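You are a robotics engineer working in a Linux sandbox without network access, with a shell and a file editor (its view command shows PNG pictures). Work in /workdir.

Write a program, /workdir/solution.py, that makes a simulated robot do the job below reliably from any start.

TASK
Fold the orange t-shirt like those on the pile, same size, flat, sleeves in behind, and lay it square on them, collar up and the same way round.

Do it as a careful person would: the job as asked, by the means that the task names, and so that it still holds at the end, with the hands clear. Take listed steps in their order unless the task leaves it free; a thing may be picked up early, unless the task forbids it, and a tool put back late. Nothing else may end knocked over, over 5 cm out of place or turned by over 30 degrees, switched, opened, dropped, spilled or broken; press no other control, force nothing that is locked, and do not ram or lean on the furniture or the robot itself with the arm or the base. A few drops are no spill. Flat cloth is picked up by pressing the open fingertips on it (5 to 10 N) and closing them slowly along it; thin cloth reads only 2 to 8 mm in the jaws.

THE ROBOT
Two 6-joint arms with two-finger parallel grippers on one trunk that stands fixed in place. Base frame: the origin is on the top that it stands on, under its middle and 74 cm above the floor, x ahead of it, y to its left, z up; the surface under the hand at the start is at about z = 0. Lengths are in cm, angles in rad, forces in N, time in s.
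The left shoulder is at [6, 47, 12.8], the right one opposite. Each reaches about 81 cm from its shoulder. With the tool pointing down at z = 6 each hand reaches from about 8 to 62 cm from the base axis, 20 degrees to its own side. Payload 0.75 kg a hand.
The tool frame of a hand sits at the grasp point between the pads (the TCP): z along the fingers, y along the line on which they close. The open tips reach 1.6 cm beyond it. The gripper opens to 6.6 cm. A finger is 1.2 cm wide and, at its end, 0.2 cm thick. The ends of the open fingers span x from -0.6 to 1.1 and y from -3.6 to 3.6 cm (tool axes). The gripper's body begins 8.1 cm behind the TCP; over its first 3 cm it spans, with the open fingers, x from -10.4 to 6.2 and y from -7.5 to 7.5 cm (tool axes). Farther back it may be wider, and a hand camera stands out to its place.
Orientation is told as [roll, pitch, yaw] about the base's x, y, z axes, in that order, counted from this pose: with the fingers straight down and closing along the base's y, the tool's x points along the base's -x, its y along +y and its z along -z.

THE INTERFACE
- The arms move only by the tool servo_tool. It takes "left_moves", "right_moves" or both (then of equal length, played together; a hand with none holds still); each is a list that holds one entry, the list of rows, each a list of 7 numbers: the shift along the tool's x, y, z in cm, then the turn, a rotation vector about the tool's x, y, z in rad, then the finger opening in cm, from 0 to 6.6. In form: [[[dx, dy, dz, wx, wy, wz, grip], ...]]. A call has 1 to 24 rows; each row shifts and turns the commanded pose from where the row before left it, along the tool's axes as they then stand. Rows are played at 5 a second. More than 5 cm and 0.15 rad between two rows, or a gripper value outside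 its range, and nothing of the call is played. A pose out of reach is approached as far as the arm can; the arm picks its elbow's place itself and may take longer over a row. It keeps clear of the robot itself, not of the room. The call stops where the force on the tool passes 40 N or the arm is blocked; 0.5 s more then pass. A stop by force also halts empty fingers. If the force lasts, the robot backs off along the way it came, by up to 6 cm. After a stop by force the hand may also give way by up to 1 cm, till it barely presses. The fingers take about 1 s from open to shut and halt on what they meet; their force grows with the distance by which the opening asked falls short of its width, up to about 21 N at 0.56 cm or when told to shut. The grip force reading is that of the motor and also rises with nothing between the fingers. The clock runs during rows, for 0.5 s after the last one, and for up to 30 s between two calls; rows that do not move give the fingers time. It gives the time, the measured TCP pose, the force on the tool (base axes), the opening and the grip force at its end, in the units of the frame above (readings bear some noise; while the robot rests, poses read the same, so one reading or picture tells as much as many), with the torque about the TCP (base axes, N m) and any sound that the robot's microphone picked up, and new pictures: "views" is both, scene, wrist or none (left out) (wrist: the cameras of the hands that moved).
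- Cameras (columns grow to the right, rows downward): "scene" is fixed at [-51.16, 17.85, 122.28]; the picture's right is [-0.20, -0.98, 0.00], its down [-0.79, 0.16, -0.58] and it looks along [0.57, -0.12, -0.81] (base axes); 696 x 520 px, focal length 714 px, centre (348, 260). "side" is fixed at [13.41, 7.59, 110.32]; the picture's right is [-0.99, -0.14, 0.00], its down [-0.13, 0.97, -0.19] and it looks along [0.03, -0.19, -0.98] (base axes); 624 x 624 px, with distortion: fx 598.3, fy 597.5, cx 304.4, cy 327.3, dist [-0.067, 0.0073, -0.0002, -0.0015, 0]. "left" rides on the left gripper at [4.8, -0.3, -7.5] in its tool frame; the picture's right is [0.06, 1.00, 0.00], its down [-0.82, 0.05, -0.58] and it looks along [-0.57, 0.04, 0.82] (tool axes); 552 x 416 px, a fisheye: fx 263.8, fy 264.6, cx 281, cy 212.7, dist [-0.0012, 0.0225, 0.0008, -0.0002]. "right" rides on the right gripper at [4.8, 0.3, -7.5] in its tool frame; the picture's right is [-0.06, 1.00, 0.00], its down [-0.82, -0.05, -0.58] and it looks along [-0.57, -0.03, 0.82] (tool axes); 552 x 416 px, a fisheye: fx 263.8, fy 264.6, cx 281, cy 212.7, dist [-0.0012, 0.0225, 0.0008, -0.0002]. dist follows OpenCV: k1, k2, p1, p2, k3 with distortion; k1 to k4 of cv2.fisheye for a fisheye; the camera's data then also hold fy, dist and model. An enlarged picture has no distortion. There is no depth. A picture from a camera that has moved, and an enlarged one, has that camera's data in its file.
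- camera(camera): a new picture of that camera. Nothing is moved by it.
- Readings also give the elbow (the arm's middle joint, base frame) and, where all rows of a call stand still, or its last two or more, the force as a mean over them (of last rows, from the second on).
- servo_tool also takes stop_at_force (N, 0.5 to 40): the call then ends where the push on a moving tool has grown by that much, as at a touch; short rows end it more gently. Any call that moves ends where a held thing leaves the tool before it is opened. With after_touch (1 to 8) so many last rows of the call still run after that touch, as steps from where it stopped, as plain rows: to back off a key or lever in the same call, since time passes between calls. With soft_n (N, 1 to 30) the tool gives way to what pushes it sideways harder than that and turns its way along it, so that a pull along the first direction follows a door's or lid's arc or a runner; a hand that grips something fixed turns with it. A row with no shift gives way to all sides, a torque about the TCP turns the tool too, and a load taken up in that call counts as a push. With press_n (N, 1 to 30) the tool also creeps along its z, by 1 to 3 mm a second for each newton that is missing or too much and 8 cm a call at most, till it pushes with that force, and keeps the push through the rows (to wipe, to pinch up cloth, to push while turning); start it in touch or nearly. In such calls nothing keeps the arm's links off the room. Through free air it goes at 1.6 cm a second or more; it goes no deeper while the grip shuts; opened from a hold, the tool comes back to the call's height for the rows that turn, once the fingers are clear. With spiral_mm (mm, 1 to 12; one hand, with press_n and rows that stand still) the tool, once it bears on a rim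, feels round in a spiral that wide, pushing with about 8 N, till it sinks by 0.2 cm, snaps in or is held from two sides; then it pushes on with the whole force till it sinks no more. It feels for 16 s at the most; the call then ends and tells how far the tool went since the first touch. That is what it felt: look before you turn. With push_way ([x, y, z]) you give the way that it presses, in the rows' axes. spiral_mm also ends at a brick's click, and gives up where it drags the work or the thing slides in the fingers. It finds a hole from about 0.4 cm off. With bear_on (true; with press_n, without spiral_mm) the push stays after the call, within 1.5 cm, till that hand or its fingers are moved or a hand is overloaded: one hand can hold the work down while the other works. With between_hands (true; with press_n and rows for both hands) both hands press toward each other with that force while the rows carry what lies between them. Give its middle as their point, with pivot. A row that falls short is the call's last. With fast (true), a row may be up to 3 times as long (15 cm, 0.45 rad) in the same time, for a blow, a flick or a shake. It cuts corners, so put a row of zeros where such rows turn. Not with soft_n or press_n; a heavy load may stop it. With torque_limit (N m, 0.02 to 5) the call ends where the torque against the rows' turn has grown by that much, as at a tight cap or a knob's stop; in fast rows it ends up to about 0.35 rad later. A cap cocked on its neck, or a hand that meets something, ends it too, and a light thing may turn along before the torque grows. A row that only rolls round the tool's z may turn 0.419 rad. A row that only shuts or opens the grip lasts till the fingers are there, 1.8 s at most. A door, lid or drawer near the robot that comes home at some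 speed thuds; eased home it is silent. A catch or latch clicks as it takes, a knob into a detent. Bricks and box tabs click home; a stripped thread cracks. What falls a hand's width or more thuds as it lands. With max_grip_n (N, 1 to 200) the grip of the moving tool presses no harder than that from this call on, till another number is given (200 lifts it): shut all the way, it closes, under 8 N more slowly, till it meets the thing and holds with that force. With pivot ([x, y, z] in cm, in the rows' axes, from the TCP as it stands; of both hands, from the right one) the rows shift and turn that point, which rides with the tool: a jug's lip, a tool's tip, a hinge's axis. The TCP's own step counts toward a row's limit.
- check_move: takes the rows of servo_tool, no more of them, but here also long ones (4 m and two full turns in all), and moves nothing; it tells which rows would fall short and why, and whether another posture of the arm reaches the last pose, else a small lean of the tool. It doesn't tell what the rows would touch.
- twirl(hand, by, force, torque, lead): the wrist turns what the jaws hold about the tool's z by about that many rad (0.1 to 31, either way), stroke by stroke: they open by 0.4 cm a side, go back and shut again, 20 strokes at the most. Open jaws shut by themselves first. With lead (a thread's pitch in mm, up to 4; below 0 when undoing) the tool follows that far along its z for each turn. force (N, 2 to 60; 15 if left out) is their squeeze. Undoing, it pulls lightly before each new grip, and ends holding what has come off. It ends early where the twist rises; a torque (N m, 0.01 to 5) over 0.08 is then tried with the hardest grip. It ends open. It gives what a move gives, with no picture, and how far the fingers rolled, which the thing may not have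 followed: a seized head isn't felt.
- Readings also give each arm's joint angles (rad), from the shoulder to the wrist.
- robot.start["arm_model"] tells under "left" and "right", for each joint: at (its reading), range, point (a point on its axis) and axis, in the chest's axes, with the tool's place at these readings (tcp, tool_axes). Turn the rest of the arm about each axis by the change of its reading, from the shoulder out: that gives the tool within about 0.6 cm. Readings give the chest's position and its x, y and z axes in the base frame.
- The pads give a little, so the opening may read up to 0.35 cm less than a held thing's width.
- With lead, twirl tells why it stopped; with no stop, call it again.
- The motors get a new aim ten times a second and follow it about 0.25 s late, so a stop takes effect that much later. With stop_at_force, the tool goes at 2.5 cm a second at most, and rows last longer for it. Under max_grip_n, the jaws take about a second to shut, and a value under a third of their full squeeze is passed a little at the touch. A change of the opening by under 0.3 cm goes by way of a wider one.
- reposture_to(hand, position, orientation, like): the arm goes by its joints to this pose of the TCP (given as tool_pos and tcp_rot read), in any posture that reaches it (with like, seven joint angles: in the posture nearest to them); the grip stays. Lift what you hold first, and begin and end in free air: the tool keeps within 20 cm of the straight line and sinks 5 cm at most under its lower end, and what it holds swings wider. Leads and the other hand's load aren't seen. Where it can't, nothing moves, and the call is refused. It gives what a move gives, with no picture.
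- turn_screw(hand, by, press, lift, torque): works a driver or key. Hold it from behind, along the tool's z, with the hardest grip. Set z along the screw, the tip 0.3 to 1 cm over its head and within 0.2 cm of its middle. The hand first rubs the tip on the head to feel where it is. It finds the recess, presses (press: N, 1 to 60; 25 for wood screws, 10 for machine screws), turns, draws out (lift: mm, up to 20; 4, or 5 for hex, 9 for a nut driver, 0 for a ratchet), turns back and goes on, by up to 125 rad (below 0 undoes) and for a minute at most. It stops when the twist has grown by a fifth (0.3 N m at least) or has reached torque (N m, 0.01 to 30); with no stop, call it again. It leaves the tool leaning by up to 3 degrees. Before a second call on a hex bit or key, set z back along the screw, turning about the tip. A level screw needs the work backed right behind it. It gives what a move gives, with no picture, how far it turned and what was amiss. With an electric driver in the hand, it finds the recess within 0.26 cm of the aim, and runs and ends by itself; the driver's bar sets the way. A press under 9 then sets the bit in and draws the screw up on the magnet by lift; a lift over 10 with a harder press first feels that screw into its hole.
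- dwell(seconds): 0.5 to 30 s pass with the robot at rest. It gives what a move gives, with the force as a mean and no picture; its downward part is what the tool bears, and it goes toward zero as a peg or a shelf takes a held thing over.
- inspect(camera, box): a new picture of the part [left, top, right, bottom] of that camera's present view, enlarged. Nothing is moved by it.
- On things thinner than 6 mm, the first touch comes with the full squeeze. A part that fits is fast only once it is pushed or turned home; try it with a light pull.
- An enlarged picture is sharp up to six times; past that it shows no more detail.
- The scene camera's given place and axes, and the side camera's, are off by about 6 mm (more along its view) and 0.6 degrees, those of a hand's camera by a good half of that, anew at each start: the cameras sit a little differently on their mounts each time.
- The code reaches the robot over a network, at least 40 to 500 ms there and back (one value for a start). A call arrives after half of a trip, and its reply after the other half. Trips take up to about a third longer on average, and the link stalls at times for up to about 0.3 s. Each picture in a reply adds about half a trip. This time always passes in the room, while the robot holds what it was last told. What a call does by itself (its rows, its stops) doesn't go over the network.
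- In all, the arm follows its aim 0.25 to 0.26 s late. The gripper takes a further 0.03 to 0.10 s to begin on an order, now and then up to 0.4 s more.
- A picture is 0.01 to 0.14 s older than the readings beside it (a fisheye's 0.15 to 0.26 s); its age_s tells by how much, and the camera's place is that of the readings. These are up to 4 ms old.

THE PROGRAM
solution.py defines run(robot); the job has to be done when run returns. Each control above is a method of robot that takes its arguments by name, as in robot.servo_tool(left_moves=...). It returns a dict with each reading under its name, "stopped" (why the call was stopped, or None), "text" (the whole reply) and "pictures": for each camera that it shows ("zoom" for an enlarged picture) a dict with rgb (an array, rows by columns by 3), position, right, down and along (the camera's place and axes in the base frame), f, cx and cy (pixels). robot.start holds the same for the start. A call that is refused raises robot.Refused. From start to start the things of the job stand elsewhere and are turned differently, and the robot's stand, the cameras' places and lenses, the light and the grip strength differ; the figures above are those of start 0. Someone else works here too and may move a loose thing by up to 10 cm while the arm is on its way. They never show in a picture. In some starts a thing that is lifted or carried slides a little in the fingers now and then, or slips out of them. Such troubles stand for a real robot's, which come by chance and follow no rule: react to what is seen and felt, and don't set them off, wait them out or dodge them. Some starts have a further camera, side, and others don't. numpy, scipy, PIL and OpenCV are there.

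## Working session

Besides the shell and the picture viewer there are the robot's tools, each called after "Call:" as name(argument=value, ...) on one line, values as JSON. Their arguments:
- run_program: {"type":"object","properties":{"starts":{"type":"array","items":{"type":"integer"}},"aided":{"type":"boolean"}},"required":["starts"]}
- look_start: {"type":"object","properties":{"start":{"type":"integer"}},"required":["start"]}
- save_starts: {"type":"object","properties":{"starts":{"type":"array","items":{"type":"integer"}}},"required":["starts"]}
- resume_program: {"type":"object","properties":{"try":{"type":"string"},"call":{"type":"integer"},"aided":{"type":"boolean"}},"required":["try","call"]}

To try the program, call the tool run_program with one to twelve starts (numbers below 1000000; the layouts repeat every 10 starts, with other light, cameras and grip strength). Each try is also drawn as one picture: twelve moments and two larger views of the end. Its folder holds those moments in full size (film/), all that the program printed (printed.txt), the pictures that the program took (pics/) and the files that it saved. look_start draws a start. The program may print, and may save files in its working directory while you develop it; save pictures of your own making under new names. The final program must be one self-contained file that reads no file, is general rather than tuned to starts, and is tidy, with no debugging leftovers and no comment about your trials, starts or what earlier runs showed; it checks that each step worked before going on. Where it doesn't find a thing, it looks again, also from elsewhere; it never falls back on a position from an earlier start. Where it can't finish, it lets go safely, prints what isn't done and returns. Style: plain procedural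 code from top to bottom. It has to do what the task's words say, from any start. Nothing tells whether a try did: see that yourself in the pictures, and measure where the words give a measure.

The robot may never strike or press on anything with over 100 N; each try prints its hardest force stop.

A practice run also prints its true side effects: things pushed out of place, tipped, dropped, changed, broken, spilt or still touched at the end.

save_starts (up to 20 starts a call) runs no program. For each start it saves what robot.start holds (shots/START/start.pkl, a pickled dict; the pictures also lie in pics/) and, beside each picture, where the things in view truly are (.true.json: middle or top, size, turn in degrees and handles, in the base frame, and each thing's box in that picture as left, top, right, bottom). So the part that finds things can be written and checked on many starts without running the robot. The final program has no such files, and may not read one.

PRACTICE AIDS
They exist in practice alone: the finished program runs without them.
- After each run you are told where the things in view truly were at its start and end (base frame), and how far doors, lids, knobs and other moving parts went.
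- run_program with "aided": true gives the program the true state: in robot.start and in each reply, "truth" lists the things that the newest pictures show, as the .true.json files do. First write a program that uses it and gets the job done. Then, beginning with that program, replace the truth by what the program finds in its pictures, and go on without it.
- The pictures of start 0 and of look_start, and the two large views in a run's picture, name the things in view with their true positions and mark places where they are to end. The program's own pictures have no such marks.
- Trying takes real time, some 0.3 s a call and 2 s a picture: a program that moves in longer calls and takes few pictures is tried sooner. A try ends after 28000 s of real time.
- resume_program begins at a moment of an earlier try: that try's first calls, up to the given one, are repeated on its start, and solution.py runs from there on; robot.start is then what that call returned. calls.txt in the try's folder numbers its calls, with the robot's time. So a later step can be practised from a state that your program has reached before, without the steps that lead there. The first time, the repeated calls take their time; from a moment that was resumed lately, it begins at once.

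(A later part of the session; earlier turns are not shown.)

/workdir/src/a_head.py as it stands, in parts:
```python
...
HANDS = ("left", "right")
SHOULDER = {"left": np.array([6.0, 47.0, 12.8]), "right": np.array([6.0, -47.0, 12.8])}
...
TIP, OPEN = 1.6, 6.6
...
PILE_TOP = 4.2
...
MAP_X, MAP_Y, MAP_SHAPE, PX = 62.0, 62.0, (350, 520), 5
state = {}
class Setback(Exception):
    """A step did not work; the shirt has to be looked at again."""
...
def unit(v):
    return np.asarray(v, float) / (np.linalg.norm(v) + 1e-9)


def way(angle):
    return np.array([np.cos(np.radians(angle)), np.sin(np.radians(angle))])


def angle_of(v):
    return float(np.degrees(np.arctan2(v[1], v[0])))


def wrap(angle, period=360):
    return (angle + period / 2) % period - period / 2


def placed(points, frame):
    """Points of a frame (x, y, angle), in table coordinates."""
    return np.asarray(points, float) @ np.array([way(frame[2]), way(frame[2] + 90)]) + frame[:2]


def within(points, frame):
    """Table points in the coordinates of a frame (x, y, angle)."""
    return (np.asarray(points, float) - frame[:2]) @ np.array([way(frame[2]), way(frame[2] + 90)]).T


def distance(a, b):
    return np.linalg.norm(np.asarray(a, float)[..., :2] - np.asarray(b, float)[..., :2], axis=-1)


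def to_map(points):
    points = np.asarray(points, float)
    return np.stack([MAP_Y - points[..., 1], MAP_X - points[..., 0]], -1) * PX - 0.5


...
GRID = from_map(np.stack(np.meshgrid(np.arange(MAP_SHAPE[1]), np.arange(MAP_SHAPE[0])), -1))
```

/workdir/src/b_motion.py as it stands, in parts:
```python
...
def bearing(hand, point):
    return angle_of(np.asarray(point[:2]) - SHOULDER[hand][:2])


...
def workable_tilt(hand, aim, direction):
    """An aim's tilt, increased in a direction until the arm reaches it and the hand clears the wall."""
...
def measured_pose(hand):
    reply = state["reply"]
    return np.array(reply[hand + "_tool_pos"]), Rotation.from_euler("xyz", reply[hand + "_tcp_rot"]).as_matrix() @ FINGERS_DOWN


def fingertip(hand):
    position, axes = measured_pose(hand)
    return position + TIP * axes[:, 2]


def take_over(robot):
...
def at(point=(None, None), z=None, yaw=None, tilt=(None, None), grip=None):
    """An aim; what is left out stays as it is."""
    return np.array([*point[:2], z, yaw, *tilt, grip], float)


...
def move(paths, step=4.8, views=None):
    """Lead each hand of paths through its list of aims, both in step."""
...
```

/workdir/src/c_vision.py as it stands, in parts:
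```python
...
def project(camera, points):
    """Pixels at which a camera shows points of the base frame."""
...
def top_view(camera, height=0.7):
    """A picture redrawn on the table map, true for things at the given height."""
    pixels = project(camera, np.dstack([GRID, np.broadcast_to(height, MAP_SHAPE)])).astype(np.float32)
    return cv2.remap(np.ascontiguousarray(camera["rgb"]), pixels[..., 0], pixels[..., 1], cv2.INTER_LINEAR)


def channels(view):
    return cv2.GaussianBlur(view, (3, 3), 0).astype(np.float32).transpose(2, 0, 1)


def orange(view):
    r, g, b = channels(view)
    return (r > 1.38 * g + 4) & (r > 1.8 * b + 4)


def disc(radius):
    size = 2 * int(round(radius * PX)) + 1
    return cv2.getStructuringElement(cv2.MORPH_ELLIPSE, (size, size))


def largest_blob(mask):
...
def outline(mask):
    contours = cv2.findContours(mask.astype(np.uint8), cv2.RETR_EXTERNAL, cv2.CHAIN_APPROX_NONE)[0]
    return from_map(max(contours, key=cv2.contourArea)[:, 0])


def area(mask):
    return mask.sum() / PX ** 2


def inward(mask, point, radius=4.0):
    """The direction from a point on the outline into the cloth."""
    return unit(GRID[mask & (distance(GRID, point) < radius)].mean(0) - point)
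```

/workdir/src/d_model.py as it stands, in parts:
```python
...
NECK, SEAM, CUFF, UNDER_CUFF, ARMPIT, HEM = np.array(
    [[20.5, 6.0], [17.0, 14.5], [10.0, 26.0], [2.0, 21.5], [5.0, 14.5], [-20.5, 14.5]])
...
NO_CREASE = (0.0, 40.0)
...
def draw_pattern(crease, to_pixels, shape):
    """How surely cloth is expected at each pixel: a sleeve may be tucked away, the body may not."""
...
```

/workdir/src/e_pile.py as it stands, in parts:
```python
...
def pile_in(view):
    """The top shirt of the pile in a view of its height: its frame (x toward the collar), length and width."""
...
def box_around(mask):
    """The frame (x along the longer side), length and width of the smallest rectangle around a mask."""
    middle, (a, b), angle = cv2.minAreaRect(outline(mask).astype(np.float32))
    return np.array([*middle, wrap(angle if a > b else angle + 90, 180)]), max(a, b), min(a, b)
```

```bash
cd /workdir && cat > dev/dbg.py <<'E'
import os, pickle, time, traceback
T0=time.time(); COUNT=[0]
START=int(re.search(r"start(\d+)",os.getcwd()).group(1)) if "start" in os.getcwd() else 0
def say(*a):
    with open("log.txt","a") as f: print(*[np.round(x,1).tolist() if isinstance(x,(np.ndarray,float,np.floating)) else x for x in a],file=f)
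def log(r,hands):
    extra=[l for l in r["text"].split("\n") if not l.startswith(("left_","right_","chest","clock","left joints","right joints","pictures"))]
    if extra: say("  TEXT",str(extra)[:300])
    for h in hands:
        say(f"  [{time.time()-T0:.0f}s {r['clock']}] {h[0]}",state[h],"err",np.array(r[h+'_tool_pos'])-state['commanded'][h][0],"F",r[h+'_ft_force'],"gap",r[h+'_finger_gap'])
def keep(name,reply=None,**kw):
    reply=reply or state["reply"]
    t=[x for x in reply.get("truth") or [] if x["name"].startswith("orange")]
    t=t[0] if t else None
    say(f"#{COUNT[0]:02d} {name}",*([t.get(k) for k in ("own_corners","neck","lies_open","top_z")] if t else []))
    pickle.dump(dict(kw,pictures=reply["pictures"],truth=t,reply={k:v for k,v in reply.items() if k not in("pictures","arm_model")}),open(f"s{COUNT[0]:02d}_{name}.pkl","wb")); COUNT[0]+=1
def closeup(name,centre,r=22,camera="side"):
    cam=state["robot"].start["pictures"][camera];H,W=cam["rgb"].shape[:2]
    uv=project(cam,[[centre[0]+x,centre[1]+y,0] for x in (-r,r) for y in (-r,r)])
    keep(name,state["robot"].inspect(camera=camera,box=[int(x) for x in np.clip([*uv.min(0),*uv.max(0)],0,[W-1,H-1]*2)]))

E
cat > src/f_hands.py <<'E'
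# ---------------------------------------------------------------- looking

def yellow(view):
    r, g, b = channels(view)
    return (g > 1.45 * b + 4) & (r > g) & ~orange(view)


def look(name):
    reply = state["robot"].camera(camera="side")
    keep(name, reply)  #dbg
    return shirt_in(top_view(reply["pictures"]["side"]))


def shirt_in(view):
    mask = largest_blob(orange(view) | yellow(view))
    return {"mask": mask, "print": mask & (cv2.morphologyEx(yellow(view).astype(np.uint8), cv2.MORPH_OPEN, disc(0.6)) > 0)}


def hand_view(hand, points):
    """What a hand's camera shows at points of the base frame, and where its fingers leave them in sight."""
    camera = state["reply"]["pictures"][hand]
    position, axes = measured_pose(hand)
    pixels = project(camera, points).astype(np.float32)
    view = cv2.remap(cv2.blur(camera["rgb"], (3, 3)), pixels[..., 0], pixels[..., 1], cv2.INTER_LINEAR)
    eye, rays = (camera["position"] - position) @ axes, (points - camera["position"]) @ axes
    at_tips = eye + rays * ((TIP - eye[2]) / np.maximum(rays[..., 2:], 1e-3))
    free = (at_tips[..., 0] > 1.0) | (np.abs(at_tips[..., 1]) < state["reply"][hand + "_finger_gap"] / 2 - 0.6)
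    lit = cv2.erode((view.max(-1) > 30).astype(np.uint8), disc(0.4)) > 0
    return view, free & lit


def seen_shift(hand, mask, point, height):
    """How far the cloth under a hand lies from where the map has it."""
    near, far = (np.stack(np.meshgrid(*[np.arange(-n * PX, n * PX + 1) / PX] * 2, indexing="ij"), -1) for n in (10, 14))
    view, free = hand_view(hand, np.dstack([point + state["shift"][hand] + near, np.full(near.shape[:2], height)]))
    weight = free * np.exp(-(near ** 2).sum(-1) / 60) / PX ** 2
    close = np.where(orange(view) | yellow(view), weight, -weight).astype(np.float32)
    mapped = cv2.remap(mask.astype(np.float32), to_map(point + far).astype(np.float32), None, cv2.INTER_LINEAR)
    mismatch = weight.sum() / 2 - cv2.matchTemplate(mapped - 0.5, close, cv2.TM_CCORR)
    shifts = -near[6 * PX:-6 * PX, 6 * PX:-6 * PX]
    best = np.unravel_index(np.argmin(mismatch + 0.25 * (shifts ** 2).sum(-1)), mismatch.shape)
    say("shift", hand, state["shift"][hand] + shifts[best], "mismatch", float(mismatch[best]), "of", float(weight.sum()))  #dbg
    return state["shift"][hand] + shifts[best], float(mismatch[best])


# ---------------------------------------------------------------- handling cloth

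def ground(point, margin=3.0):
    pile = state["pile"]
    over = np.abs(within(point[:2], pile["frame"])) < np.array([pile["length"], pile["width"]]) / 2 + margin
    return PILE_TOP if over.all() else 0.0


def nearest_yaw(hand, point, yaw, period=180):
    return bearing(hand, point) + wrap(yaw - bearing(hand, point), period)


def level_tilt(hand, point, yaw):
    """The least tilt that reaches a point of the table, if possible with both fingertips level."""
    ahead = nearest_yaw(hand, point, yaw)
    if abs(ahead - bearing(hand, point)) > 50:
        ahead = bearing(hand, point)
    return workable_tilt(hand, at(point + 1.5 * way(bearing(hand, point)), 0, yaw, (0, 0), 0), way(ahead))


def holds(hand):
    return state["reply"][hand + "_finger_gap"] > 0.08


def hover(spots, shirt, clear=9.0, height=0.5):
    """Bring hands over their spots (point, yaw) and tell where their own cameras see these points."""
    move({hand: [at(z=max(clear, state[hand][2])),
                 at(point + state["shift"][hand], clear, yaw, level_tilt(hand, point, yaw), OPEN), at(z=clear - 3.5), at()]
          for hand, (point, yaw) in spots.items()}, views="wrist")
    keep("hover", spots=spots, mask=shirt["mask"], shift=dict(state["shift"]))  #dbg
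    for hand, (point, _) in spots.items():
        shift, mismatch = seen_shift(hand, shirt["mask"], point, height)
        if np.linalg.norm(shift) < 2.5:
            state["shift"][hand] = shift
    return {hand: point + state["shift"][hand] for hand, (point, _) in spots.items()}


def pinch(spots, shirt, gap=4.0, clear=9.0, height=0.5):
    points = hover(spots, shirt, clear, height)
    move({hand: [at(point - 0.3 * way(bearing(hand, point)), height + 2, grip=gap), at(z=height + 0.4), at(z=-0.2)]
          for hand, point in points.items()})
    depth = {hand: np.clip((9 - state["reply"][hand + "_ft_force"][2]) / 10, -0.5, 1) for hand in spots}
    move({hand: [at(z=-0.2 - depth[hand], grip=grip) for grip in np.linspace(gap, 0, 4)] for hand in spots})
    if not all(holds(hand) for hand in spots):
        raise Setback("the fingers caught no cloth")


def let_go(ways):
    """Open the hands and draw each off the cloth along its way."""
    move({hand: [at(grip=3), at(state[hand][:2] + 1.0 * out, state[hand][2] + 1.5),
                 at(state[hand][:2] + 2.5 * out, state[hand][2] + 5), at(z=state[hand][2] + 9)] for hand, out in ways.items()})


def step_aside(hands=HANDS):
    rest = {"left": (27, 54), "right": (30, -36)}
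    move({hand: [at(rest[hand], 26, bearing(hand, rest[hand]), (0, 0))] for hand in hands})


def pair(middle, direction, span):
    """Where the two hands stand, side by side across a direction."""
    return {"left": middle + span / 2 * way(direction + 90), "right": middle - span / 2 * way(direction + 90)}


def stretch(middle, direction, span):
    """Part the hands until the cloth between them is taut; gives the span that keeps it so."""
    while span < 54:
        move({hand: [at(point)] for hand, point in pair(middle, direction, span).items()})
        lag = span - distance(fingertip("left"), fingertip("right"))
        if lag > 2.6:
            return span - 2 * lag + 3.5
        span += 4
    raise Setback("the cloth did not come taut")


def lay(ends, direction, length, yaws):
    """Lay hanging cloth out behind the hands, which travel in a direction to their ends."""
    track = [(length - 2, length + 3), (length - 2, length), (0.8 * length - 2, 0.86 * length), (0.25 * length, 0.3 * length + 2), (3, 4)]
    move({hand: [at(end - back * way(direction), max(z, ground(end - back * way(direction)) + 3), yaws[hand], (0, 0))
                 for back, z in track] + [at(end, ground(end) + 2)] for hand, end in ends.items()}, step=4)
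    if not all(holds(hand) for hand in ends):
        raise Setback("the cloth slipped out of the fingers")


E
cat > dev/e5.py <<'E'
def hem_of(mask):
    points = GRID[::2, ::2][mask[::2, ::2]]
    best = None
    for angle in range(0, 360, 2):
        x, y = within(points, (0, 0, angle)).T
        edge = np.quantile(x, 0.99) + 0.2
        band = x > edge - 12
        middle = y[band].mean()
        inside = (band & (np.abs(y - middle) < HEM[1])).sum()
        misfit = 24 * HEM[1] + (band.sum() - 2 * inside) * 4 / PX ** 2
        if best is None or misfit < best[0]:
            best = misfit, np.array([*placed([edge, middle], np.array([0, 0, angle])), angle])
    return best

def corner(mask, frame, side, inset):
    c = within(outline(mask), frame)
    c = c[c[:, 0] > -10]
    p = c[np.argmax(c[:, 0] + side * c[:, 1])]
    return placed(p - [inset[0], side * inset[1]], frame)

def fit_flat(mask):
    coarse = cv2.resize(mask.astype(np.float32), None, fx=0.5, fy=0.5, interpolation=cv2.INTER_AREA)
    def misfit(v):
        image = draw_pattern(NO_CREASE, lambda p: (to_map(placed(0.99 * p, v)) - 0.5) / 2, coarse.shape)
        return float((image * (1 - coarse) + coarse * (image == 0)).sum()) * 4 / PX ** 2
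    guess = np.array([*GRID[mask].mean(0), state["place"][2]])
    best = optimize.minimize(misfit, guess, method="Nelder-Mead", options={"initial_simplex": np.vstack([guess, guess + np.diag([2, 2, 6])]), "maxfev": 90, "xatol": 0.1, "fatol": 0.3})
    say("flat", best.x, best.fun, "area", area(mask))
    return best.x, best.fun

def folding_place(pile):
    frames = np.array([[x, y, a] for x in np.arange(30, 40, .5) for y in np.arange(10, 30, .5) for a in range(146, 170, 2)], float)
    def spots(points):
        points = np.array(points, float)
        along = way(frames[:, 2]).T[:, None]; across = way(frames[:, 2] + 90).T[:, None]
        return frames[:, None, :2] + points[:, :1] * along + points[:, 1:] * across
    def off_pile(points):
        return (np.abs(within(spots(points), pile["frame"])) - [pile["length"] / 2 + 1, pile["width"] / 2 + 1]).max(-1).min(-1)
    lacks = [distance(spots([[18, 7.5], [-23, 7.5]]), SHOULDER["right"]).max(-1) - 65,
             1.5 * (spots([[-24.5, -9.5], [-20.5, -14.5]])[..., 0].max(-1) - 58.5),
             19 - distance(spots([[18, -7.5], [18, -12]]), SHOULDER["left"]).min(-1),
             2 - off_pile(np.linspace(SEAM, HEM, 12)),
             0.6 * (2 - off_pile([CUFF, UNDER_CUFF])),
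             8 - distance(spots([CUFF, SEAM]), (0, 0)).min(-1)]
    i = np.argmin((np.maximum(lacks, 0) ** 2).sum(0))
    say("place", frames[i], np.array(lacks)[:, i])
    return frames[i]

FRONT = np.array([30.0, 6.0])
OUT = {"left": np.array([0, 1.]), "right": np.array([0, -1.])}

def spread_front(span, length):
    middle = np.array([46.0, FRONT[1]])
    move({hand: [at(z=16), at(point, length + 9, {"left": -55, "right": 55}[hand], (0, 0))] for hand, point in pair(middle, 0, span).items()})
    span = stretch(middle, 0, span + 4); say("span", span)
    lay(pair(np.array([56 - length, FRONT[1]]), 0, span), 180, length, {"left": -55, "right": 55})

def fold_over(ends, z, tilt=40, turn_from=None):
    paths = {}
    for hand, end in ends.items():
        start = state[hand][:2].copy(); r = distance(start, end) / 2; u = unit(end - start)
        t0 = state[hand][4:6].copy(); t1 = -tilt * u
        paths[hand] = [at(start + r * (1 - np.cos(a)) * u, 0.5 + (z - 0.5) * a / np.pi + (0.7 * r + 0.6) * np.sin(a), tilt=t0 + (t1 - t0) * a / np.pi) for a in np.linspace(0, np.pi, 7)[1:]]
    move(paths, step=3.5)
    say("held", [holds(h) for h in ends])
    let_go({hand: u for hand in ends})

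def mirrored(hand, frame, axis, line):
    p = within(fingertip(hand)[:2] - state["shift"][hand], frame)
    say("pinched at", p)
    p[axis] = 2 * line - p[axis]
    return placed(p, frame) + state["shift"][hand]

def job(robot):
    n = START % 12
    SH, ACROSS, HEMFIRST, SCOOP = n % 2, n // 2 % 2, n // 4 == 1, n % 3 != 0
    say("variant SH, ACROSS, HEMFIRST, SCOOP", SH, ACROSS, HEMFIRST, SCOOP)
    take_over(robot); state["shift"] = {hand: np.zeros(2) for hand in HANDS}
    step_aside()
    reply = robot.camera(camera="side"); keep("start", reply)
    state["pile"] = pile = pile_in(top_view(reply["pictures"]["side"], 3.7))
    place = state["place"] = folding_place(pile); back = place[2] - 180
    shirt = shirt_in(top_view(reply["pictures"]["side"]))
    c = outline(shirt["mask"])
    p = c[np.argmax(distance(c, GRID[shirt["mask"]].mean(0)) + .1 * c[:, 0])]; d = inward(shirt["mask"], p); p = p + 2 * d
    pinch({"left": (p, nearest_yaw("left", p, angle_of(d)))}, shirt, gap=5, clear=12, height=1.0)
    state["shift"]["right"] = state["shift"]["left"]
    move({"left": [at([24, 15], 22), at([38, 12], 42), at([43, -6], 50, -50), at([45, 2], 43), at([46, 20], 18), at([46, 36], 3, -30, 30 * way(-15))]})
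    shirt = look("dragged"); c = outline(shirt["mask"])
    p = c[np.argmax(distance(c, state["left"]))]; d = inward(shirt["mask"], p); p = p + 2 * d
    pinch({"right": (p, nearest_yaw("right", p, angle_of(d), 90))}, shirt)
    spread_front(max(distance(p, state["left"]), 35), 25)
    let_go({"right": OUT["right"]}); step_aside(["right"])
    shirt = look("diag"); c = outline(shirt["mask"])
    misfit, hem = hem_of(shirt["mask"]); say("hem", misfit, hem)
    if misfit > 25:
        p = c[np.argmax(c @ [1, -.7])]; d = inward(shirt["mask"], p); p = p + 2 * d
        pinch({"right": (p, bearing("right", p))}, shirt)
        spread_front(36, 29)
        let_go(OUT)
    else:
        let_go({"left": OUT["left"]})
    step_aside()
    shirt = look("rect")
    misfit, hem = hem_of(shirt["mask"]); say("hem", misfit, hem)
    if abs(wrap(hem[2])) > 50: raise Setback("no hem")
    points = {"left": corner(shirt["mask"], hem, 1, (1.6, 2.2)), "right": corner(shirt["mask"], hem, -1, (1.6, 2.2))}
    pinch({hand: (p, nearest_yaw(hand, p, hem[2], 45)) for hand, p in points.items()}, shirt)
    span = distance(*points.values()); say("span", span)
    move({hand: [at(state[hand][:2] - 10 * way(hem[2]), 18)] for hand in HANDS})
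    lay(pair(placed([-18, 0], place), back, span), back, 39, {hand: state[hand][3] + wrap(back - hem[2]) for hand in HANDS})
    let_go({hand: way(back) * .5 for hand in HANDS}); step_aside()
    shirt = look("hemlaid"); frame, misfit = fit_flat(shirt["mask"])
    if SH:
        c = within(outline(shirt["mask"]), frame); points = {}
        for hand, side in (("left", -1), ("right", 1)):
            top = c[np.abs(c[:, 1] - side * 12) < 0.5][:, 0].max()
            points[hand] = placed([top - 1.3, side * 12], frame)
        pinch({hand: (p, frame[2] - 90) for hand, p in points.items()}, shirt)
        move({hand: [at(state[hand][:2] - 10 * way(frame[2]), 18)] for hand in HANDS})
        lay(pair(placed([16, 0], place), back, 24.5), place[2], 37, {hand: place[2] - 90 for hand in HANDS})
        let_go({hand: way(place[2]) * .5 for hand in HANDS}); step_aside()
        shirt = look("shlaid"); frame, misfit = fit_flat(shirt["mask"])
    closeup("zflat", frame, 28)
    if misfit > 220: raise Setback("not flat")
    LINE = 8.8
    for part in (("hem", "sleeve") if HEMFIRST else ("sleeve", "hem")):
        for side in (1, -1):
            c = within(outline(shirt["mask"]), frame)
            if part == "sleeve":
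                c = c[c[:, 0] > 4]; e = c[np.argmax(side * c[:, 1] - 0.2 * np.abs(c[:, 0] - 10))]
            else:
                c = c[c[:, 0] < -8]; e = c[np.argmax(side * c[:, 1] - c[:, 0])] + [2.5, 0]
            p = placed(e - [0, side * (0.4 if ACROSS else 1.2) + side * (part == "sleeve")], frame); say(part, side, e)
            h = 0.5 + ground(p, 0)
            if h > 1: raise Setback("on the pile")
            pinch({"left": (p, nearest_yaw("left", p, frame[2] + (0 if ACROSS else 90)))}, shirt)
            fold_over({"left": mirrored("left", frame, 1, side * (LINE + (0.9 if ACROSS else 0.2)))}, 1.8, 35)
            step_aside(["left"])
            shirt = look(part + str(side))
    closeup("zstrip", frame, 24)
    frame, length, width = box_around(shirt["mask"]); frame[2] = place[2] + wrap(frame[2] - place[2], 180); say("strip", frame, length, width)
    if width > 27: raise Setback("no strip")
    c = within(outline(shirt["mask"]), frame); points = {}
    upper = c[(c[:, 0] > 8) & (c[:, 0] < 16), 1]
    for hand, y in (("left", upper.min() + 2), ("right", upper.max() - 2)):
        points[hand] = placed([c[np.abs(c[:, 1] - y) < 0.5][:, 0].max() - 1.6, y], frame)
    pinch({hand: (p, frame[2] - 90) for hand, p in points.items()}, shirt, gap=4.5, height=1.0)
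    fold_over({hand: mirrored(hand, frame, 0, length / 2 - 22 + 0.8) for hand in HANDS}, 2.0, 30)
    step_aside()
    shirt = look("half")
    frame, length, width = box_around(shirt["mask"]); say("half", frame, length, width)
    if abs(wrap(frame[2] - back, 180)) > 45: length, width = width, length
    frame[2] = back + wrap(frame[2] - back, 90)
    closeup("zhalf", frame, 17)
    along = length / 2 - 8.5
    points = pair(placed([along, 0], frame), frame[2], width)
    ins = {"left": way(frame[2] - 90), "right": way(frame[2] + 90)}
    if SCOOP:
        points = hover({hand: (p - 1.5 * ins[hand], frame[2]) for hand, p in points.items()}, shirt, height=1.0)
        def lower(hand, p, z, g, u): return at(p + g / 2 * .71 * u, z + g / 2 * .71, tilt=45 * u, grip=g)
        move({h: [lower(h, p, 3, 5, ins[h]), lower(h, p, 1, 5, ins[h]), lower(h, p, 0, 5, ins[h])] for h, p in points.items()})
        move({h: [lower(h, p + k * ins[h], 0, 5, ins[h]) for k in (1, 2, 3, 4, 5)] for h, p in points.items()}, views="wrist"); keep("scooped")
        move({h: [lower(h, p + 5 * ins[h], 0.3, g, ins[h]) for g in (4, 3, 2, 1, 0, 0, 0)] for h, p in points.items()})
    else:
        pinch({hand: (p + 1.2 * ins[hand], frame[2]) for hand, p in points.items()}, shirt, gap=5.5, height=1.5)
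    span = distance(fingertip("left"), fingertip("right")) + 0.8; say("span", span)
    goal = pile["frame"].copy(); goal[:2] += (state["shift"]["left"] + state["shift"]["right"]) / 2
    ins = {"left": way(goal[2] - 90), "right": way(goal[2] + 90)}
    t = 45 if SCOOP else 15
    first = pair((fingertip("left") + fingertip("right"))[:2] / 2 - 5 * way(frame[2]), frame[2], span)
    move({h: [at(z=4), at(first[h], 16)] for h in HANDS}, step=3)
    closeup("zlift", state["left"], 25, "scene")
    move({h: [at(pair(placed([along - b, 0], goal), goal[2], span)[h], PILE_TOP + z, goal[2], t * ins[h]) for b, z in ((2, 18), (9, 17), (9, 13), (4, 7), (1, 3), (0, 1.3))] for h in HANDS}, step=3)
    if SCOOP:
        move({h: [lower(h, state[h][:2] - k * ins[h], PILE_TOP + z, g, ins[h]) for k, z, g in ((0, 1.3, 2), (0, 1.3, 4), (0, 1.3, 4), (2, 1.3, 4), (4, 1.3, 4), (6, 2, 4), (8, 8, 4))] for h in HANDS})
    else:
        let_go({h: -ins[h] for h in HANDS})
    step_aside(); look("end"); closeup("zend", goal, 17)

def run(robot):
    try: job(robot)
    except Exception: say(traceback.format_exc())
E
cat > mk.sh <<'E'
#!/bin/bash
cat src/a_head.py dev/dbg.py src/b_motion.py src/c_vision.py src/d_model.py src/e_pile.py src/f_hands.py $1 > solution.py
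E
chmod +x mk.sh; ./mk.sh dev/e5.py
cat > fake.py <<'E'
"""dry run: kinematic robot, synthetic masks"""
import pickle,os,sys,time,numpy as np,cv2
from scipy.spatial.transform import Rotation as Rot
src=open('/workdir/solution.py').read()
n=sys.argv[1] if len(sys.argv)>1 else '2'
os.makedirs('/tmp/f/x_start'+n,exist_ok=True);os.chdir('/tmp/f/x_start'+n);os.system('rm -f *')
st=pickle.load(open(f'/workdir/shots/{n}/start.pkl','rb'))
D=np.diag([-1.,1,-1]);g={}
class R:
    start=st; Refused=ValueError; rows=0; calls=0
    P={h:[np.array(st[h+'_tool_pos'])+[0,0,.5],Rot.from_euler('xyz',st[h+'_tcp_rot']).as_matrix()@D] for h in('left','right')};now=dict(st)
    def servo_tool(s,**k):
        hs=[h for h in('left','right') if h+'_moves' in k];close=99;low=99
        for i in range(len(k[hs[0]+'_moves'][0])):
            for h in hs:
                a=np.array(k[h+'_moves'][0]);r=a[i]
                assert 1<=len(a)<=24 and np.linalg.norm(r[:3])<=5 and np.linalg.norm(r[3:6])<=.15
                p,A=s.P[h];s.P[h]=[p+A@r[:3],A@Rot.from_rotvec(r[3:6]).as_matrix()]
                s.now.update({h+'_tool_pos':s.P[h][0].tolist(),h+'_tcp_rot':Rot.from_matrix(s.P[h][1]@D).as_euler('xyz').tolist(),h+'_finger_gap':max(.3,r[6])})
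                w=np.linalg.norm(s.P[h][0]-20*s.P[h][1][:,2]-g['SHOULDER'][h])
                if w>58.5: g['say']('FAR',h,w,s.P[h][0])
            H=[p+(g['HAND_HULL']+[0,0,1.6])@A.T for p,A in s.P.values()]
            u=np.random.RandomState(0).randn(600,3);u/=np.linalg.norm(u,axis=1)[:,None]
            H=[np.vstack([x,x-5*A[:,2]]) for x,(p,A) in zip(H,s.P.values())]
            close=min(close,((H[0]@u.T).min(0)-(H[1]@u.T).max(0)).max());low=min(low,min(x[:,2].min() for x in H))
        if close<2 or low<1.5: g['say']('CLOSE',close,'LOW',low)
        s.rows+=len(a);s.calls+=1;s.now['clock']=round(s.rows*.2+s.calls*.8,1)
        return dict(s.now)
    def camera(s,camera): return dict(s.now,pictures={camera:st['pictures'][camera]})
    def inspect(s,camera,box): return dict(s.now,pictures={'zoom':st['pictures'][camera]})
exec(src,g)
def poly(ps,frame):
    m=np.zeros(g['MAP_SHAPE'],np.uint8)
    for p in ps: cv2.fillPoly(m,[np.round(g['to_map'](g['placed'](p,np.array(frame,float)))).astype(np.int32)],1)
    return {'mask':m>0,'print':m>9}
def rect(a,b,w): return np.array([[a,w],[b,w],[b,-w],[a,-w]])
def look(name,*a,**k):
    g['say']('look',name);P=g['state']['place']
    if name=='dragged': return poly([rect(0,38,4)],(46,-2,90))
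    if name=='diag': return poly([np.array([[31,26],[52,16],[53,-4],[31,-16]])],(0,0,0))
    if name=='rect': return poly([rect(27,52,14.5)],(0,6,0))
    if name=='hem-1' and not g['START']%12//4==1 or name=='sleeve-1' and g['START']%12//4==1: return poly([rect(-20,20,9.2)],P)
    if name in('half','end'): return poly([rect(-24,-2,9.2)],P)
    return poly([g['BODY'],g['SLEEVE'],g['SLEEVE']*g['MIRROR']],P)
g['look']=look;g['stretch']=lambda m,d,s:40;g['seen_shift0']=g['seen_shift'];g['seen_shift']=lambda *a:(g['seen_shift0'](*a)[0]*0,0)
t=time.process_time();r=R();g['run'](r);print('ok',r.now['clock'],'s cpu',time.process_time()-t)
E
for n in 1 3 6 7; do python fake.py $n; grep -v '^  \[\|^shift\|^#' /tmp/f/x_start$n/log.txt | tr '\n' ';' | cut -c1-1800; echo; done
```

```text
ok 200.0 s cpu 1.4203500839999998
variant SH, ACROSS, HEMFIRST, SCOOP 1 0 False True;place [32.5, 17.5, 154.0] [1.0, 0.3, 0.0, 0.5, 0.9, -4.2];look dragged;span 40;look diag;hem 39.8 [52.4, 6.9, 6.0];span 40;look rect;hem -2.4 [52.1, 5.9, 0.0];span 24.6;look hemlaid;flat [32.4, 17.5, 154.1] 15.9 area 1379.6;look shlaid;flat [32.4, 17.5, 154.1] 15.9 area 1379.6;sleeve 1 [10.0, 26.0];pinched at [10.2, 23.5];held [True];look sleeve1;sleeve -1 [9.9, -26.1];pinched at [10.2, -23.8];held [True];look sleeve-1;hem 1 [-17.9, 14.5];pinched at [-17.7, 13.2];held [True];look hem1;hem -1 [-18.1, -14.5];pinched at [-17.8, -13.3];held [True];look hem-1;strip [32.5, 17.5, 154.2] 40.2 18.6;pinched at [18.7, -7.4];pinched at [18.3, 7.6];CLOSE 1.2 LOW 5.7;held [True, True];look half;half [44.2, 11.8, -25.9] 22.2 18.6;CLOSE 10.1 LOW 0.3;CLOSE 11.6 LOW 0.5;CLOSE 12.4 LOW -0.4;span 12.4;CLOSE 15.0 LOW 1.5;look end;

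ok 186.2 s cpu 1.141914522
variant SH, ACROSS, HEMFIRST, SCOOP 1 1 False False;place [30.5, 15.5, 150.0] [0.2, -3.0, -0.2, -3.0, 0.2, -1.1];look dragged;span 40;look diag;hem 39.8 [52.4, 6.9, 6.0];span 40;look rect;hem -2.4 [52.1, 5.9, 0.0];span 24.6;look hemlaid;flat [30.5, 15.6, 149.9] 17.2 area 1383.2;look shlaid;flat [30.5, 15.6, 149.9] 17.2 area 1383.2;sleeve 1 [9.8, 26.1];pinched at [10.0, 24.5];held [True];look sleeve1;sleeve -1 [10.0, -26.0];pinched at [10.2, -24.5];held [True];look sleeve-1;hem 1 [-18.2, 14.5];pinched at [-17.9, 13.9];held [True];look hem1;hem -1 [-18.0, -14.5];pinched at [-17.7, -14.1];held [True];look hem-1;strip [30.5, 15.5, 150.1] 40.3 18.6;pinched at [18.8, -7.4];pinched at [18.4, 7.6];CLOSE -0.6 LOW 6.2;held [True, True];CLOSE 1.1 LOW 6.2;look half;half [41.8, 9.0, -30.1] 22.2 18.6;span 17.4;look end;

ok 167.0 s cpu 0.7977257200000001
variant SH, ACROSS, HEMFIRST, SCOOP 0 1 True False;place [32.0, 16.5, 154.0] [-0.0, -0.5, -0.2, -1.7, 0.0, -3.9];look dragged;span 40;look diag;hem 39.8 [52.4, 6.9, 6.0];span 40;look rect;hem -2.4 [52.1, 5.9, 0.0];span 24.6;look hemlaid;flat [32.0, 16.4, 153.9] 17.3 area 1378.6;hem 1 [-18.0, 14.3];pinched at [-17.8, 13.8];held [True];look hem1;hem -1 [-17.9, -14.5];pinched at [-17.6, -14.2];held [True];look hem-1;sleeve 1 [9.9, 25.9];pinched at [10.1, 24.2];held [True];look sleeve1;sleeve -1 [10.0, -26.2];pinched at [10.3, -24.7];held [True];look sleeve-1;strip [32.0, 16.5, 154.2] 40.3 18.7;pinched at [18.6, -7.5];pinched at [18.4, 7.6];CLOSE 0.6 LOW 5.9;held [True, True];look half;half [43.7, 10.8, -26.6] 22.1 18.8;span 17.5;look end;

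ok 125.6 s cpu 0.92779712
variant SH, ACROSS, HEMFIRST, SCOOP 1 1 True True;place [33.0, 21.0, 156.0] [3.9, 1.1, 1.7, 3.4, 4.8, -5.4];look dragged;span 40;look diag;hem 39.8 [52.4, 6.9, 6.0];span 40;look rect;hem -2.4 [52.1, 5.9, 0.0];span 24.6;look hemlaid;flat [33.0, 21.0, 156.1] 18.0 area 1383.2;look shlaid;flat [33.0, 21.0, 156.1] 18.0 area 1383.2;hem 1 [-18.1, 14.5];pinched at [-17.8, 13.9];held [True];look hem1;hem -1 [-18.2, -14.5];pinched at [-17.9, -14.1];held [True];look hem-1;sleeve 1 [10.0, 26.0];Traceback (most recent call last):;  File "<string>", line 700, in run;  File "<string>", line 654, in job;Setback: on the pile;;
```

```bash
cd /workdir && python - <<'E'
s=open('src/f_hands.py').read()
s=s.replace('def level_tilt(hand, point, yaw):','def level_tilt(hand, point, yaw, lean):')
s=s.replace('0, yaw, (0, 0), 0), way(ahead))','0, yaw, lean * way(ahead), 0), way(ahead))')
s=s.replace('''    if abs(ahead - bearing(hand, point)) > 50:
        ahead = bearing(hand, point)
    return workable_tilt(hand, at(point + 1.5 * way(bearing(hand, point)), 0, yaw, lean * way(ahead), 0), way(ahead))''','''    if abs(ahead - bearing(hand, point)) > 50:
        ahead = bearing(hand, point)
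    tilt = lean * way(yaw) * np.sign(way(yaw) @ -SHOULDER[hand][:2])
    return workable_tilt(hand, at(point + 1.5 * way(bearing(hand, point)), 0, yaw, tilt, 0), way(ahead))''')
s=s.replace('def hover(spots, shirt, clear=9.0, height=0.5):','def hover(spots, shirt, clear=9.0, height=0.5, lean=0.0):').replace('level_tilt(hand, point, yaw), OPEN), at(z=clear - 3.5)','level_tilt(hand, point, yaw, lean), OPEN), at(z=max(clear - 3.5, height + 4))')
a=s.index('def pinch(');b=s.index('def let_go')
s=s[:a]+'''def pinch(spots, shirt, gap=4.0, clear=9.0, height=0.5, lean=0.0, floor=0.0):
    points = hover(spots, shirt, clear, floor + height, lean)
    move({hand: [at(point - 0.3 * way(bearing(hand, point)), floor + height + 2, grip=gap), at(z=floor + height + 0.4), at(z=floor - 0.2)]
          for hand, point in points.items()})
    depth = {hand: np.clip((9 - state["reply"][hand + "_ft_force"][2]) / 10, -0.5, 1) for hand in spots}
    move({hand: [at(z=floor - 0.2 - depth[hand], grip=grip) for grip in np.linspace(gap, 0, 4)] for hand in spots})
    if not all(holds(hand) for hand in spots):
        raise Setback("the fingers caught no cloth")


'''+s[b:]
open('src/f_hands.py','w').write(s)
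s=open('dev/e5.py').read()
s=s.replace('''            h = 0.5 + ground(p, 0)
            if h > 1: raise Setback("on the pile")
''','').replace('(0 if ACROSS else 90)))}, shirt)','(0 if ACROSS else 90)))}, shirt, floor=ground(p, 1.5))')
s=s.replace('gap=4.5, height=1.0)','gap=4.5, height=1.0, lean=20)').replace('t1 = -tilt * u','t1 = t0 - (t0 @ u + tilt) * u')
s=s.replace('at(p + g / 2 * .71 * u, z + g / 2 * .71, tilt=45 * u','at(p + g / 2 * .8 * u, z + g / 2 * .6, tilt=37 * u').replace('t = 45 if','t = 37 if')
open('dev/e5.py','w').write(s)
E
./mk.sh dev/e5.py; for n in 1 3 8 7; do python fake.py $n; grep 'CLOSE\|FAR\|Error\|Setb' /tmp/f/x_start$n/log.txt | tr '\n' ';' | cut -c1-1800; echo; done
```

```text
ok 199.6 s cpu 1.7659991320000001

ok 186.8 s cpu 1.505310674

ok 178.6 s cpu 1.619605956

ok 192.8 s cpu 0.952779352
```

Call:
run_program(starts=[0,1,2,3,4,5,6,7,8,9,10,23], aided=true)

```text
start 0: the program ran to its end; ended at 36 s after 15 calls; force stops 0; side effects: kid tee is still touched; picture: runs/008_start0/film.png
truly, at the start (base frame, cm): orange t-shirt middle [11.1, 21.4, 2.6], its own corners (two of the hem, then the upper outer ends) [[12.9, 20.7, 0.1], [9.5, 26.5, 0.1], [7.3, 30.1, 0.5], [17.8, 14.1, 0.1]], the middle of its top edge [11.1, 32.9, 0.1], 24% lying open; wool dryer ball middle [51.4, -43.0, 3.3], turned -94.0 degrees
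truly, at the end (base frame, cm): orange t-shirt middle [45.0, 10.2, 25.1], its own corners (two of the hem, then the upper outer ends) [[46.5, 6.5, 18.6], [44.7, -18.5, 33.2], [43.5, -1.2, 4.8], [45.3, 32.5, 31.4]], the middle of its top edge [43.5, 23.0, 13.6], 15% lying open; folded blue t-shirt middle [21.4, -9.1, 3.1], turned -64.0 degrees; wool dryer ball middle [51.4, -43.0, 3.3], turned -94.0 degrees; folded teal t-shirt middle [22.1, -8.6, 1.0], turned -66.0 degrees

start 1: the program ran to its end; ended at 272 s after 97 calls; force stops 0; side effects: none; picture: runs/008_start1/film.png
truly, at the start (base frame, cm): orange t-shirt middle [11.1, 21.4, 2.6], its own corners (two of the hem, then the upper outer ends) [[12.9, 20.7, 0.1], [9.5, 26.5, 0.1], [7.3, 30.1, 0.5], [17.8, 14.1, 0.1]], the middle of its top edge [11.1, 32.9, 0.1], 24% lying open; wool dryer ball middle [51.4, -43.0, 3.3], turned -94.0 degrees; folded blue t-shirt middle [22.7, -12.1, 3.1], turned -59.0 degrees; folded teal t-shirt middle [23.3, -11.6, 1.0], turned -62.0 degrees
truly, at the end (base frame, cm): orange t-shirt middle [19.7, -4.7, 6.1], its own corners (two of the hem, then the upper outer ends) [[30.0, -3.3, 4.8], [20.9, 1.1, 9.4], [19.6, 2.8, 2.2], [21.1, -9.2, 8.9]], the middle of its top edge [9.8, -6.6, 2.7], 16% lying open; shirt basket middle [25.4, 72.0, 3.8], turned 0.0 degrees; wool dryer ball middle [51.4, -43.0, 3.3], turned -94.0 degrees; folded blue t-shirt middle [22.7, -12.1, 3.1], turned -59.0 degrees; folded teal t-shirt middle [23.3, -11.6, 1.0], turned -62.0 degrees

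start 2: the program ran to its end; ended at 199 s after 78 calls; force stops 1, the hardest at 40 N; side effects: kid tee is still touched; picture: runs/008_start2/film.png
truly, at the start (base frame, cm): orange t-shirt middle [11.1, 21.4, 2.6], its own corners (two of the hem, then the upper outer ends) [[12.9, 20.7, 0.1], [9.5, 26.5, 0.1], [7.3, 30.1, 0.5], [17.8, 14.1, 0.1]], the middle of its top edge [11.1, 32.9, 0.1], 24% lying open; wool dryer ball middle [51.4, -43.0, 3.3], turned -94.0 degrees; shirt basket middle [25.4, 72.0, 3.8], turned 0.0 degrees; folded blue t-shirt middle [18.6, -14.0, 3.1], turned -95.0 degrees; folded teal t-shirt middle [19.6, -14.2, 1.0], turned -98.0 degrees; wool dryer ball middle [50.4, 73.0, 3.3], turned -93.0 degrees
truly, at the end (base frame, cm): orange t-shirt middle [43.3, 10.1, 1.3], its own corners (two of the hem, then the upper outer ends) [[54.6, 10.6, 0.9], [47.4, 1.6, 0.9], [45.8, 11.3, 2.1], [44.4, 16.6, 1.0]], the middle of its top edge [53.1, 5.9, 0.8], 29% lying open; folded teal t-shirt middle [19.6, -14.2, 1.0], turned -98.0 degrees; folded blue t-shirt middle [18.6, -14.0, 3.1], turned -95.0 degrees; wool dryer ball middle [51.4, -43.0, 3.3], turned -94.0 degrees

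start 3: the program ran to its end; ended at 248 s after 96 calls; force stops 0; side effects: none; picture: runs/008_start3/film.png
truly, at the start (base frame, cm): orange t-shirt middle [11.1, 21.4, 2.6], its own corners (two of the hem, then the upper outer ends) [[12.9, 20.7, 0.1], [9.5, 26.5, 0.1], [7.3, 30.1, 0.5], [17.8, 14.1, 0.1]], the middle of its top edge [11.1, 32.9, 0.1], 24% lying open; wool dryer ball middle [51.4, -43.0, 3.3], turned -94.0 degrees; folded blue t-shirt middle [20.0, -15.9, 3.1], turned -109.0 degrees; folded teal t-shirt middle [20.9, -15.7, 1.0], turned -111.0 degrees; shirt basket middle [25.4, 72.0, 3.8], turned 0.0 degrees
truly, at the end (base frame, cm): orange t-shirt middle [18.8, -13.8, 5.3], its own corners (two of the hem, then the upper outer ends) [[29.7, -9.9, 3.1], [25.0, -27.6, 5.6], [18.7, -8.3, 6.1], [16.8, -9.6, 4.6]], the middle of its top edge [29.3, -15.9, 4.3], 31% lying open; shirt basket middle [25.4, 72.0, 3.8], turned 0.0 degrees; folded blue t-shirt middle [20.0, -16.5, 3.1], turned -111.0 degrees; wool dryer ball middle [51.4, -43.0, 3.3], turned -94.0 degrees; folded teal t-shirt middle [21.0, -15.8, 1.0], turned -113.0 degrees; wool dryer ball middle [50.4, 73.0, 3.3], turned -93.0 degrees

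start 4: the program ran to its end; ended at 41 s after 15 calls; force stops 0; side effects: kid tee is still touched; picture: runs/008_start4/film.png
truly, at the start (base frame, cm): orange t-shirt middle [11.1, 21.4, 2.6], its own corners (two of the hem, then the upper outer ends) [[12.9, 20.7, 0.1], [9.5, 26.5, 0.1], [7.3, 30.1, 0.5], [17.8, 14.1, 0.1]], the middle of its top edge [11.1, 32.9, 0.1], 24% lying open; wool dryer ball middle [51.4, -43.0, 3.3], turned -94.0 degrees; shirt basket middle [25.4, 72.0, 3.8], turned 0.0 degrees; wool dryer ball middle [50.4, 73.0, 3.3], turned -93.0 degrees; folded blue t-shirt middle [16.3, -16.0, 3.1], turned -95.0 degrees; folded teal t-shirt middle [17.3, -16.2, 1.0], turned -98.0 degrees
truly, at the end (base frame, cm): orange t-shirt middle [45.6, 9.0, 24.6], its own corners (two of the hem, then the upper outer ends) [[46.9, 5.5, 17.9], [44.8, -19.4, 32.9], [45.6, -3.0, 4.5], [46.8, 31.9, 31.6]], the middle of its top edge [43.8, 21.3, 12.4], 17% lying open; wool dryer ball middle [51.4, -43.0, 3.3], turned -94.0 degrees; folded blue t-shirt middle [16.3, -16.0, 3.1], turned -95.0 degrees; folded teal t-shirt middle [17.3, -16.2, 1.0], turned -98.0 degrees

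start 5: the program ran to its end; ended at 114 s after 41 calls; force stops 0; side effects: kid tee is still touched; picture: runs/008_start5/film.png
truly, at the start (base frame, cm): orange t-shirt middle [11.1, 21.4, 2.6], its own corners (two of the hem, then the upper outer ends) [[12.9, 20.7, 0.1], [9.5, 26.5, 0.1], [7.3, 30.1, 0.5], [17.8, 14.1, 0.1]], the middle of its top edge [11.1, 32.9, 0.1], 24% lying open; wool dryer ball middle [51.4, -43.0, 3.3], turned -94.0 degrees; shirt basket middle [25.4, 72.0, 3.8], turned 0.0 degrees; wool dryer ball middle [50.4, 73.0, 3.3], turned -93.0 degrees
truly, at the end (base frame, cm): orange t-shirt middle [31.6, 22.8, 0.6], its own corners (two of the hem, then the upper outer ends) [[54.3, 26.4, 0.2], [44.2, 0.4, 0.2], [16.1, 8.6, 0.1], [27.9, 43.0, 0.1]], the middle of its top edge [15.3, 30.2, 0.2], 87% lying open; folded blue t-shirt middle [17.6, -2.8, 3.1], turned -88.0 degrees; folded teal t-shirt middle [19.7, -2.7, 1.0], turned -89.0 degrees; shirt basket middle [25.4, 72.0, 3.8], turned 0.0 degrees; wool dryer ball middle [50.4, 73.0, 3.3], turned -93.0 degrees

start 6: the program ran to its end; ended at 210 s after 72 calls; force stops 0; side effects: kid tee is still touched; picture: runs/008_start6/film.png
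truly, at the start (base frame, cm): orange t-shirt middle [11.1, 21.4, 2.6], its own corners (two of the hem, then the upper outer ends) [[12.9, 20.7, 0.1], [9.5, 26.5, 0.1], [7.3, 30.1, 0.5], [17.8, 14.1, 0.1]], the middle of its top edge [11.1, 32.9, 0.1], 24% lying open; wool dryer ball middle [51.4, -43.0, 3.3], turned -94.0 degrees; folded blue t-shirt middle [19.9, -13.7, 3.1], turned -85.0 degrees; folded teal t-shirt middle [21.2, -12.9, 1.0], turned -88.0 degrees
truly, at the end (base frame, cm): orange t-shirt middle [31.7, 17.6, 0.8], its own corners (two of the hem, then the upper outer ends) [[51.4, 19.8, 0.6], [46.8, -1.2, 0.2], [26.9, 23.4, 1.5], [25.9, 25.9, 2.5]], the middle of its top edge [14.8, 25.2, 0.9], 57% lying open; folded teal t-shirt middle [21.2, -12.9, 1.0], turned -88.0 degrees; folded blue t-shirt middle [19.9, -13.6, 3.1], turned -85.0 degrees; shirt basket middle [25.4, 72.0, 3.8], turned 0.0 degrees

start 7: the program ran to its end; ended at 174 s after 64 calls; force stops 1, the hardest at 62 N; side effects: kid pile is still touched; kid tee is still touched; picture: runs/008_start7/film.png
truly, at the start (base frame, cm): orange t-shirt middle [11.1, 21.4, 2.6], its own corners (two of the hem, then the upper outer ends) [[12.9, 20.7, 0.1], [9.5, 26.5, 0.1], [7.3, 30.1, 0.5], [17.8, 14.1, 0.1]], the middle of its top edge [11.1, 32.9, 0.1], 24% lying open; wool dryer ball middle [51.4, -43.0, 3.3], turned -94.0 degrees; shirt basket middle [25.4, 72.0, 3.8], turned 0.0 degrees; wool dryer ball middle [50.4, 73.0, 3.3], turned -93.0 degrees
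truly, at the end (base frame, cm): orange t-shirt middle [33.4, 22.2, 0.9], its own corners (two of the hem, then the upper outer ends) [[55.8, 20.5, 1.7], [49.4, 12.3, 2.3], [17.6, 5.1, 4.7], [28.1, 39.0, 0.8]], the middle of its top edge [15.4, 28.1, 0.2], 73% lying open; folded blue t-shirt middle [21.2, -2.4, 2.7], turned -80.0 degrees; folded teal t-shirt middle [23.3, -1.6, 1.0], turned -81.0 degrees; wool dryer ball middle [51.4, -43.0, 3.3], turned -94.0 degrees

start 8: the program ran to its end; ended at 193 s after 78 calls; force stops 1, the hardest at 40 N; side effects: kid tee is still touched; picture: runs/008_start8/film.png
truly, at the start (base frame, cm): orange t-shirt middle [11.1, 21.4, 2.6], its own corners (two of the hem, then the upper outer ends) [[12.9, 20.7, 0.1], [9.5, 26.5, 0.1], [7.3, 30.1, 0.5], [17.8, 14.1, 0.1]], the middle of its top edge [11.1, 32.9, 0.1], 24% lying open; wool dryer ball middle [51.4, -43.0, 3.3], turned -94.0 degrees; shirt basket middle [25.4, 72.0, 3.8], turned 0.0 degrees; wool dryer ball middle [50.4, 73.0, 3.3], turned -93.0 degrees; folded blue t-shirt middle [17.0, -17.8, 3.1], turned -109.0 degrees; folded teal t-shirt middle [17.9, -17.6, 1.0], turned -111.0 degrees
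truly, at the end (base frame, cm): orange t-shirt middle [42.9, 11.5, 1.7], its own corners (two of the hem, then the upper outer ends) [[49.4, 16.2, 1.5], [40.0, 1.0, 0.4], [40.2, 0.2, 0.9], [43.7, 17.5, 3.4]], the middle of its top edge [51.3, 10.5, 1.9], 28% lying open; folded teal t-shirt middle [17.9, -17.6, 1.0], turned -111.0 degrees; folded blue t-shirt middle [17.0, -17.8, 3.1], turned -109.0 degrees; wool dryer ball middle [51.4, -43.0, 3.3], turned -94.0 degrees

start 9: the program ran to its end; ended at 76 s after 28 calls; force stops 0; side effects: kid tee is still touched; picture: runs/008_start9/film.png
truly, at the start (base frame, cm): orange t-shirt middle [11.1, 21.4, 2.6], its own corners (two of the hem, then the upper outer ends) [[12.9, 20.7, 0.1], [9.5, 26.5, 0.1], [7.3, 30.1, 0.5], [17.8, 14.1, 0.1]], the middle of its top edge [11.1, 32.9, 0.1], 24% lying open; wool dryer ball middle [51.4, -43.0, 3.3], turned -94.0 degrees; folded blue t-shirt middle [20.3, -12.7, 3.1], turned -100.0 degrees; folded teal t-shirt middle [21.3, -12.9, 1.0], turned -103.0 degrees
truly, at the end (base frame, cm): orange t-shirt middle [44.5, 32.2, 15.2], its own corners (two of the hem, then the upper outer ends) [[45.0, 25.5, 9.2], [40.5, 33.0, 1.1], [44.6, 22.2, 0.1], [45.6, 33.1, 35.5]], the middle of its top edge [46.0, 37.2, 16.4], 12% lying open; wool dryer ball middle [51.4, -43.0, 3.3], turned -94.0 degrees; folded blue t-shirt middle [20.3, -12.7, 3.1], turned -100.0 degrees

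start 10: the program ran to its end; ended at 172 s after 72 calls; force stops 0; side effects: kid tee is still touched; picture: runs/008_start10/film.png
truly, at the start (base frame, cm): orange t-shirt middle [11.1, 21.4, 2.6], its own corners (two of the hem, then the upper outer ends) [[12.9, 20.7, 0.1], [9.5, 26.5, 0.1], [7.3, 30.1, 0.5], [17.8, 14.1, 0.1]], the middle of its top edge [11.1, 32.9, 0.1], 24% lying open; wool dryer ball middle [51.4, -43.0, 3.3], turned -94.0 degrees
truly, at the end (base frame, cm): orange t-shirt middle [30.7, 20.3, 0.9], its own corners (two of the hem, then the upper outer ends) [[52.2, 19.9, 1.9], [47.6, 8.3, 2.1], [19.4, 20.4, 1.6], [22.7, 26.2, 2.1]], the middle of its top edge [14.1, 29.0, 0.2], 55% lying open; folded blue t-shirt middle [19.9, -8.8, 3.1], turned -65.0 degrees; folded teal t-shirt middle [22.0, -8.6, 1.0], turned -67.0 degrees; shirt basket middle [25.4, 72.0, 3.8], turned 0.0 degrees

start 23: the program ran to its end; ended at 217 s after 73 calls; force stops 0; side effects: kid tee is still touched; picture: runs/008_start23/film.png
truly, at the start (base frame, cm): orange t-shirt middle [11.1, 21.4, 2.6], its own corners (two of the hem, then the upper outer ends) [[12.9, 20.7, 0.1], [9.5, 26.5, 0.1], [7.3, 30.1, 0.5], [17.8, 14.1, 0.1]], the middle of its top edge [11.1, 32.9, 0.1], 24% lying open; wool dryer ball middle [51.4, -43.0, 3.3], turned -94.0 degrees; shirt basket middle [25.4, 72.0, 3.8], turned 0.0 degrees; wool dryer ball middle [50.4, 73.0, 3.3], turned -93.0 degrees; folded blue t-shirt middle [20.0, -15.9, 3.1], turned -109.0 degrees; folded teal t-shirt middle [20.9, -15.7, 1.0], turned -111.0 degrees
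truly, at the end (base frame, cm): orange t-shirt middle [30.4, 15.4, 0.8], its own corners (two of the hem, then the upper outer ends) [[53.5, 11.8, 1.7], [42.2, -4.2, 1.7], [27.2, 21.6, 1.8], [24.5, 23.8, 2.8]], the middle of its top edge [12.9, 25.2, 0.2], 55% lying open; wool dryer ball middle [51.4, -43.0, 3.3], turned -94.0 degrees; folded blue t-shirt middle [19.5, -15.9, 3.1], turned -109.0 degrees; folded teal t-shirt middle [20.9, -15.7, 1.0], turned -111.0 degrees
```

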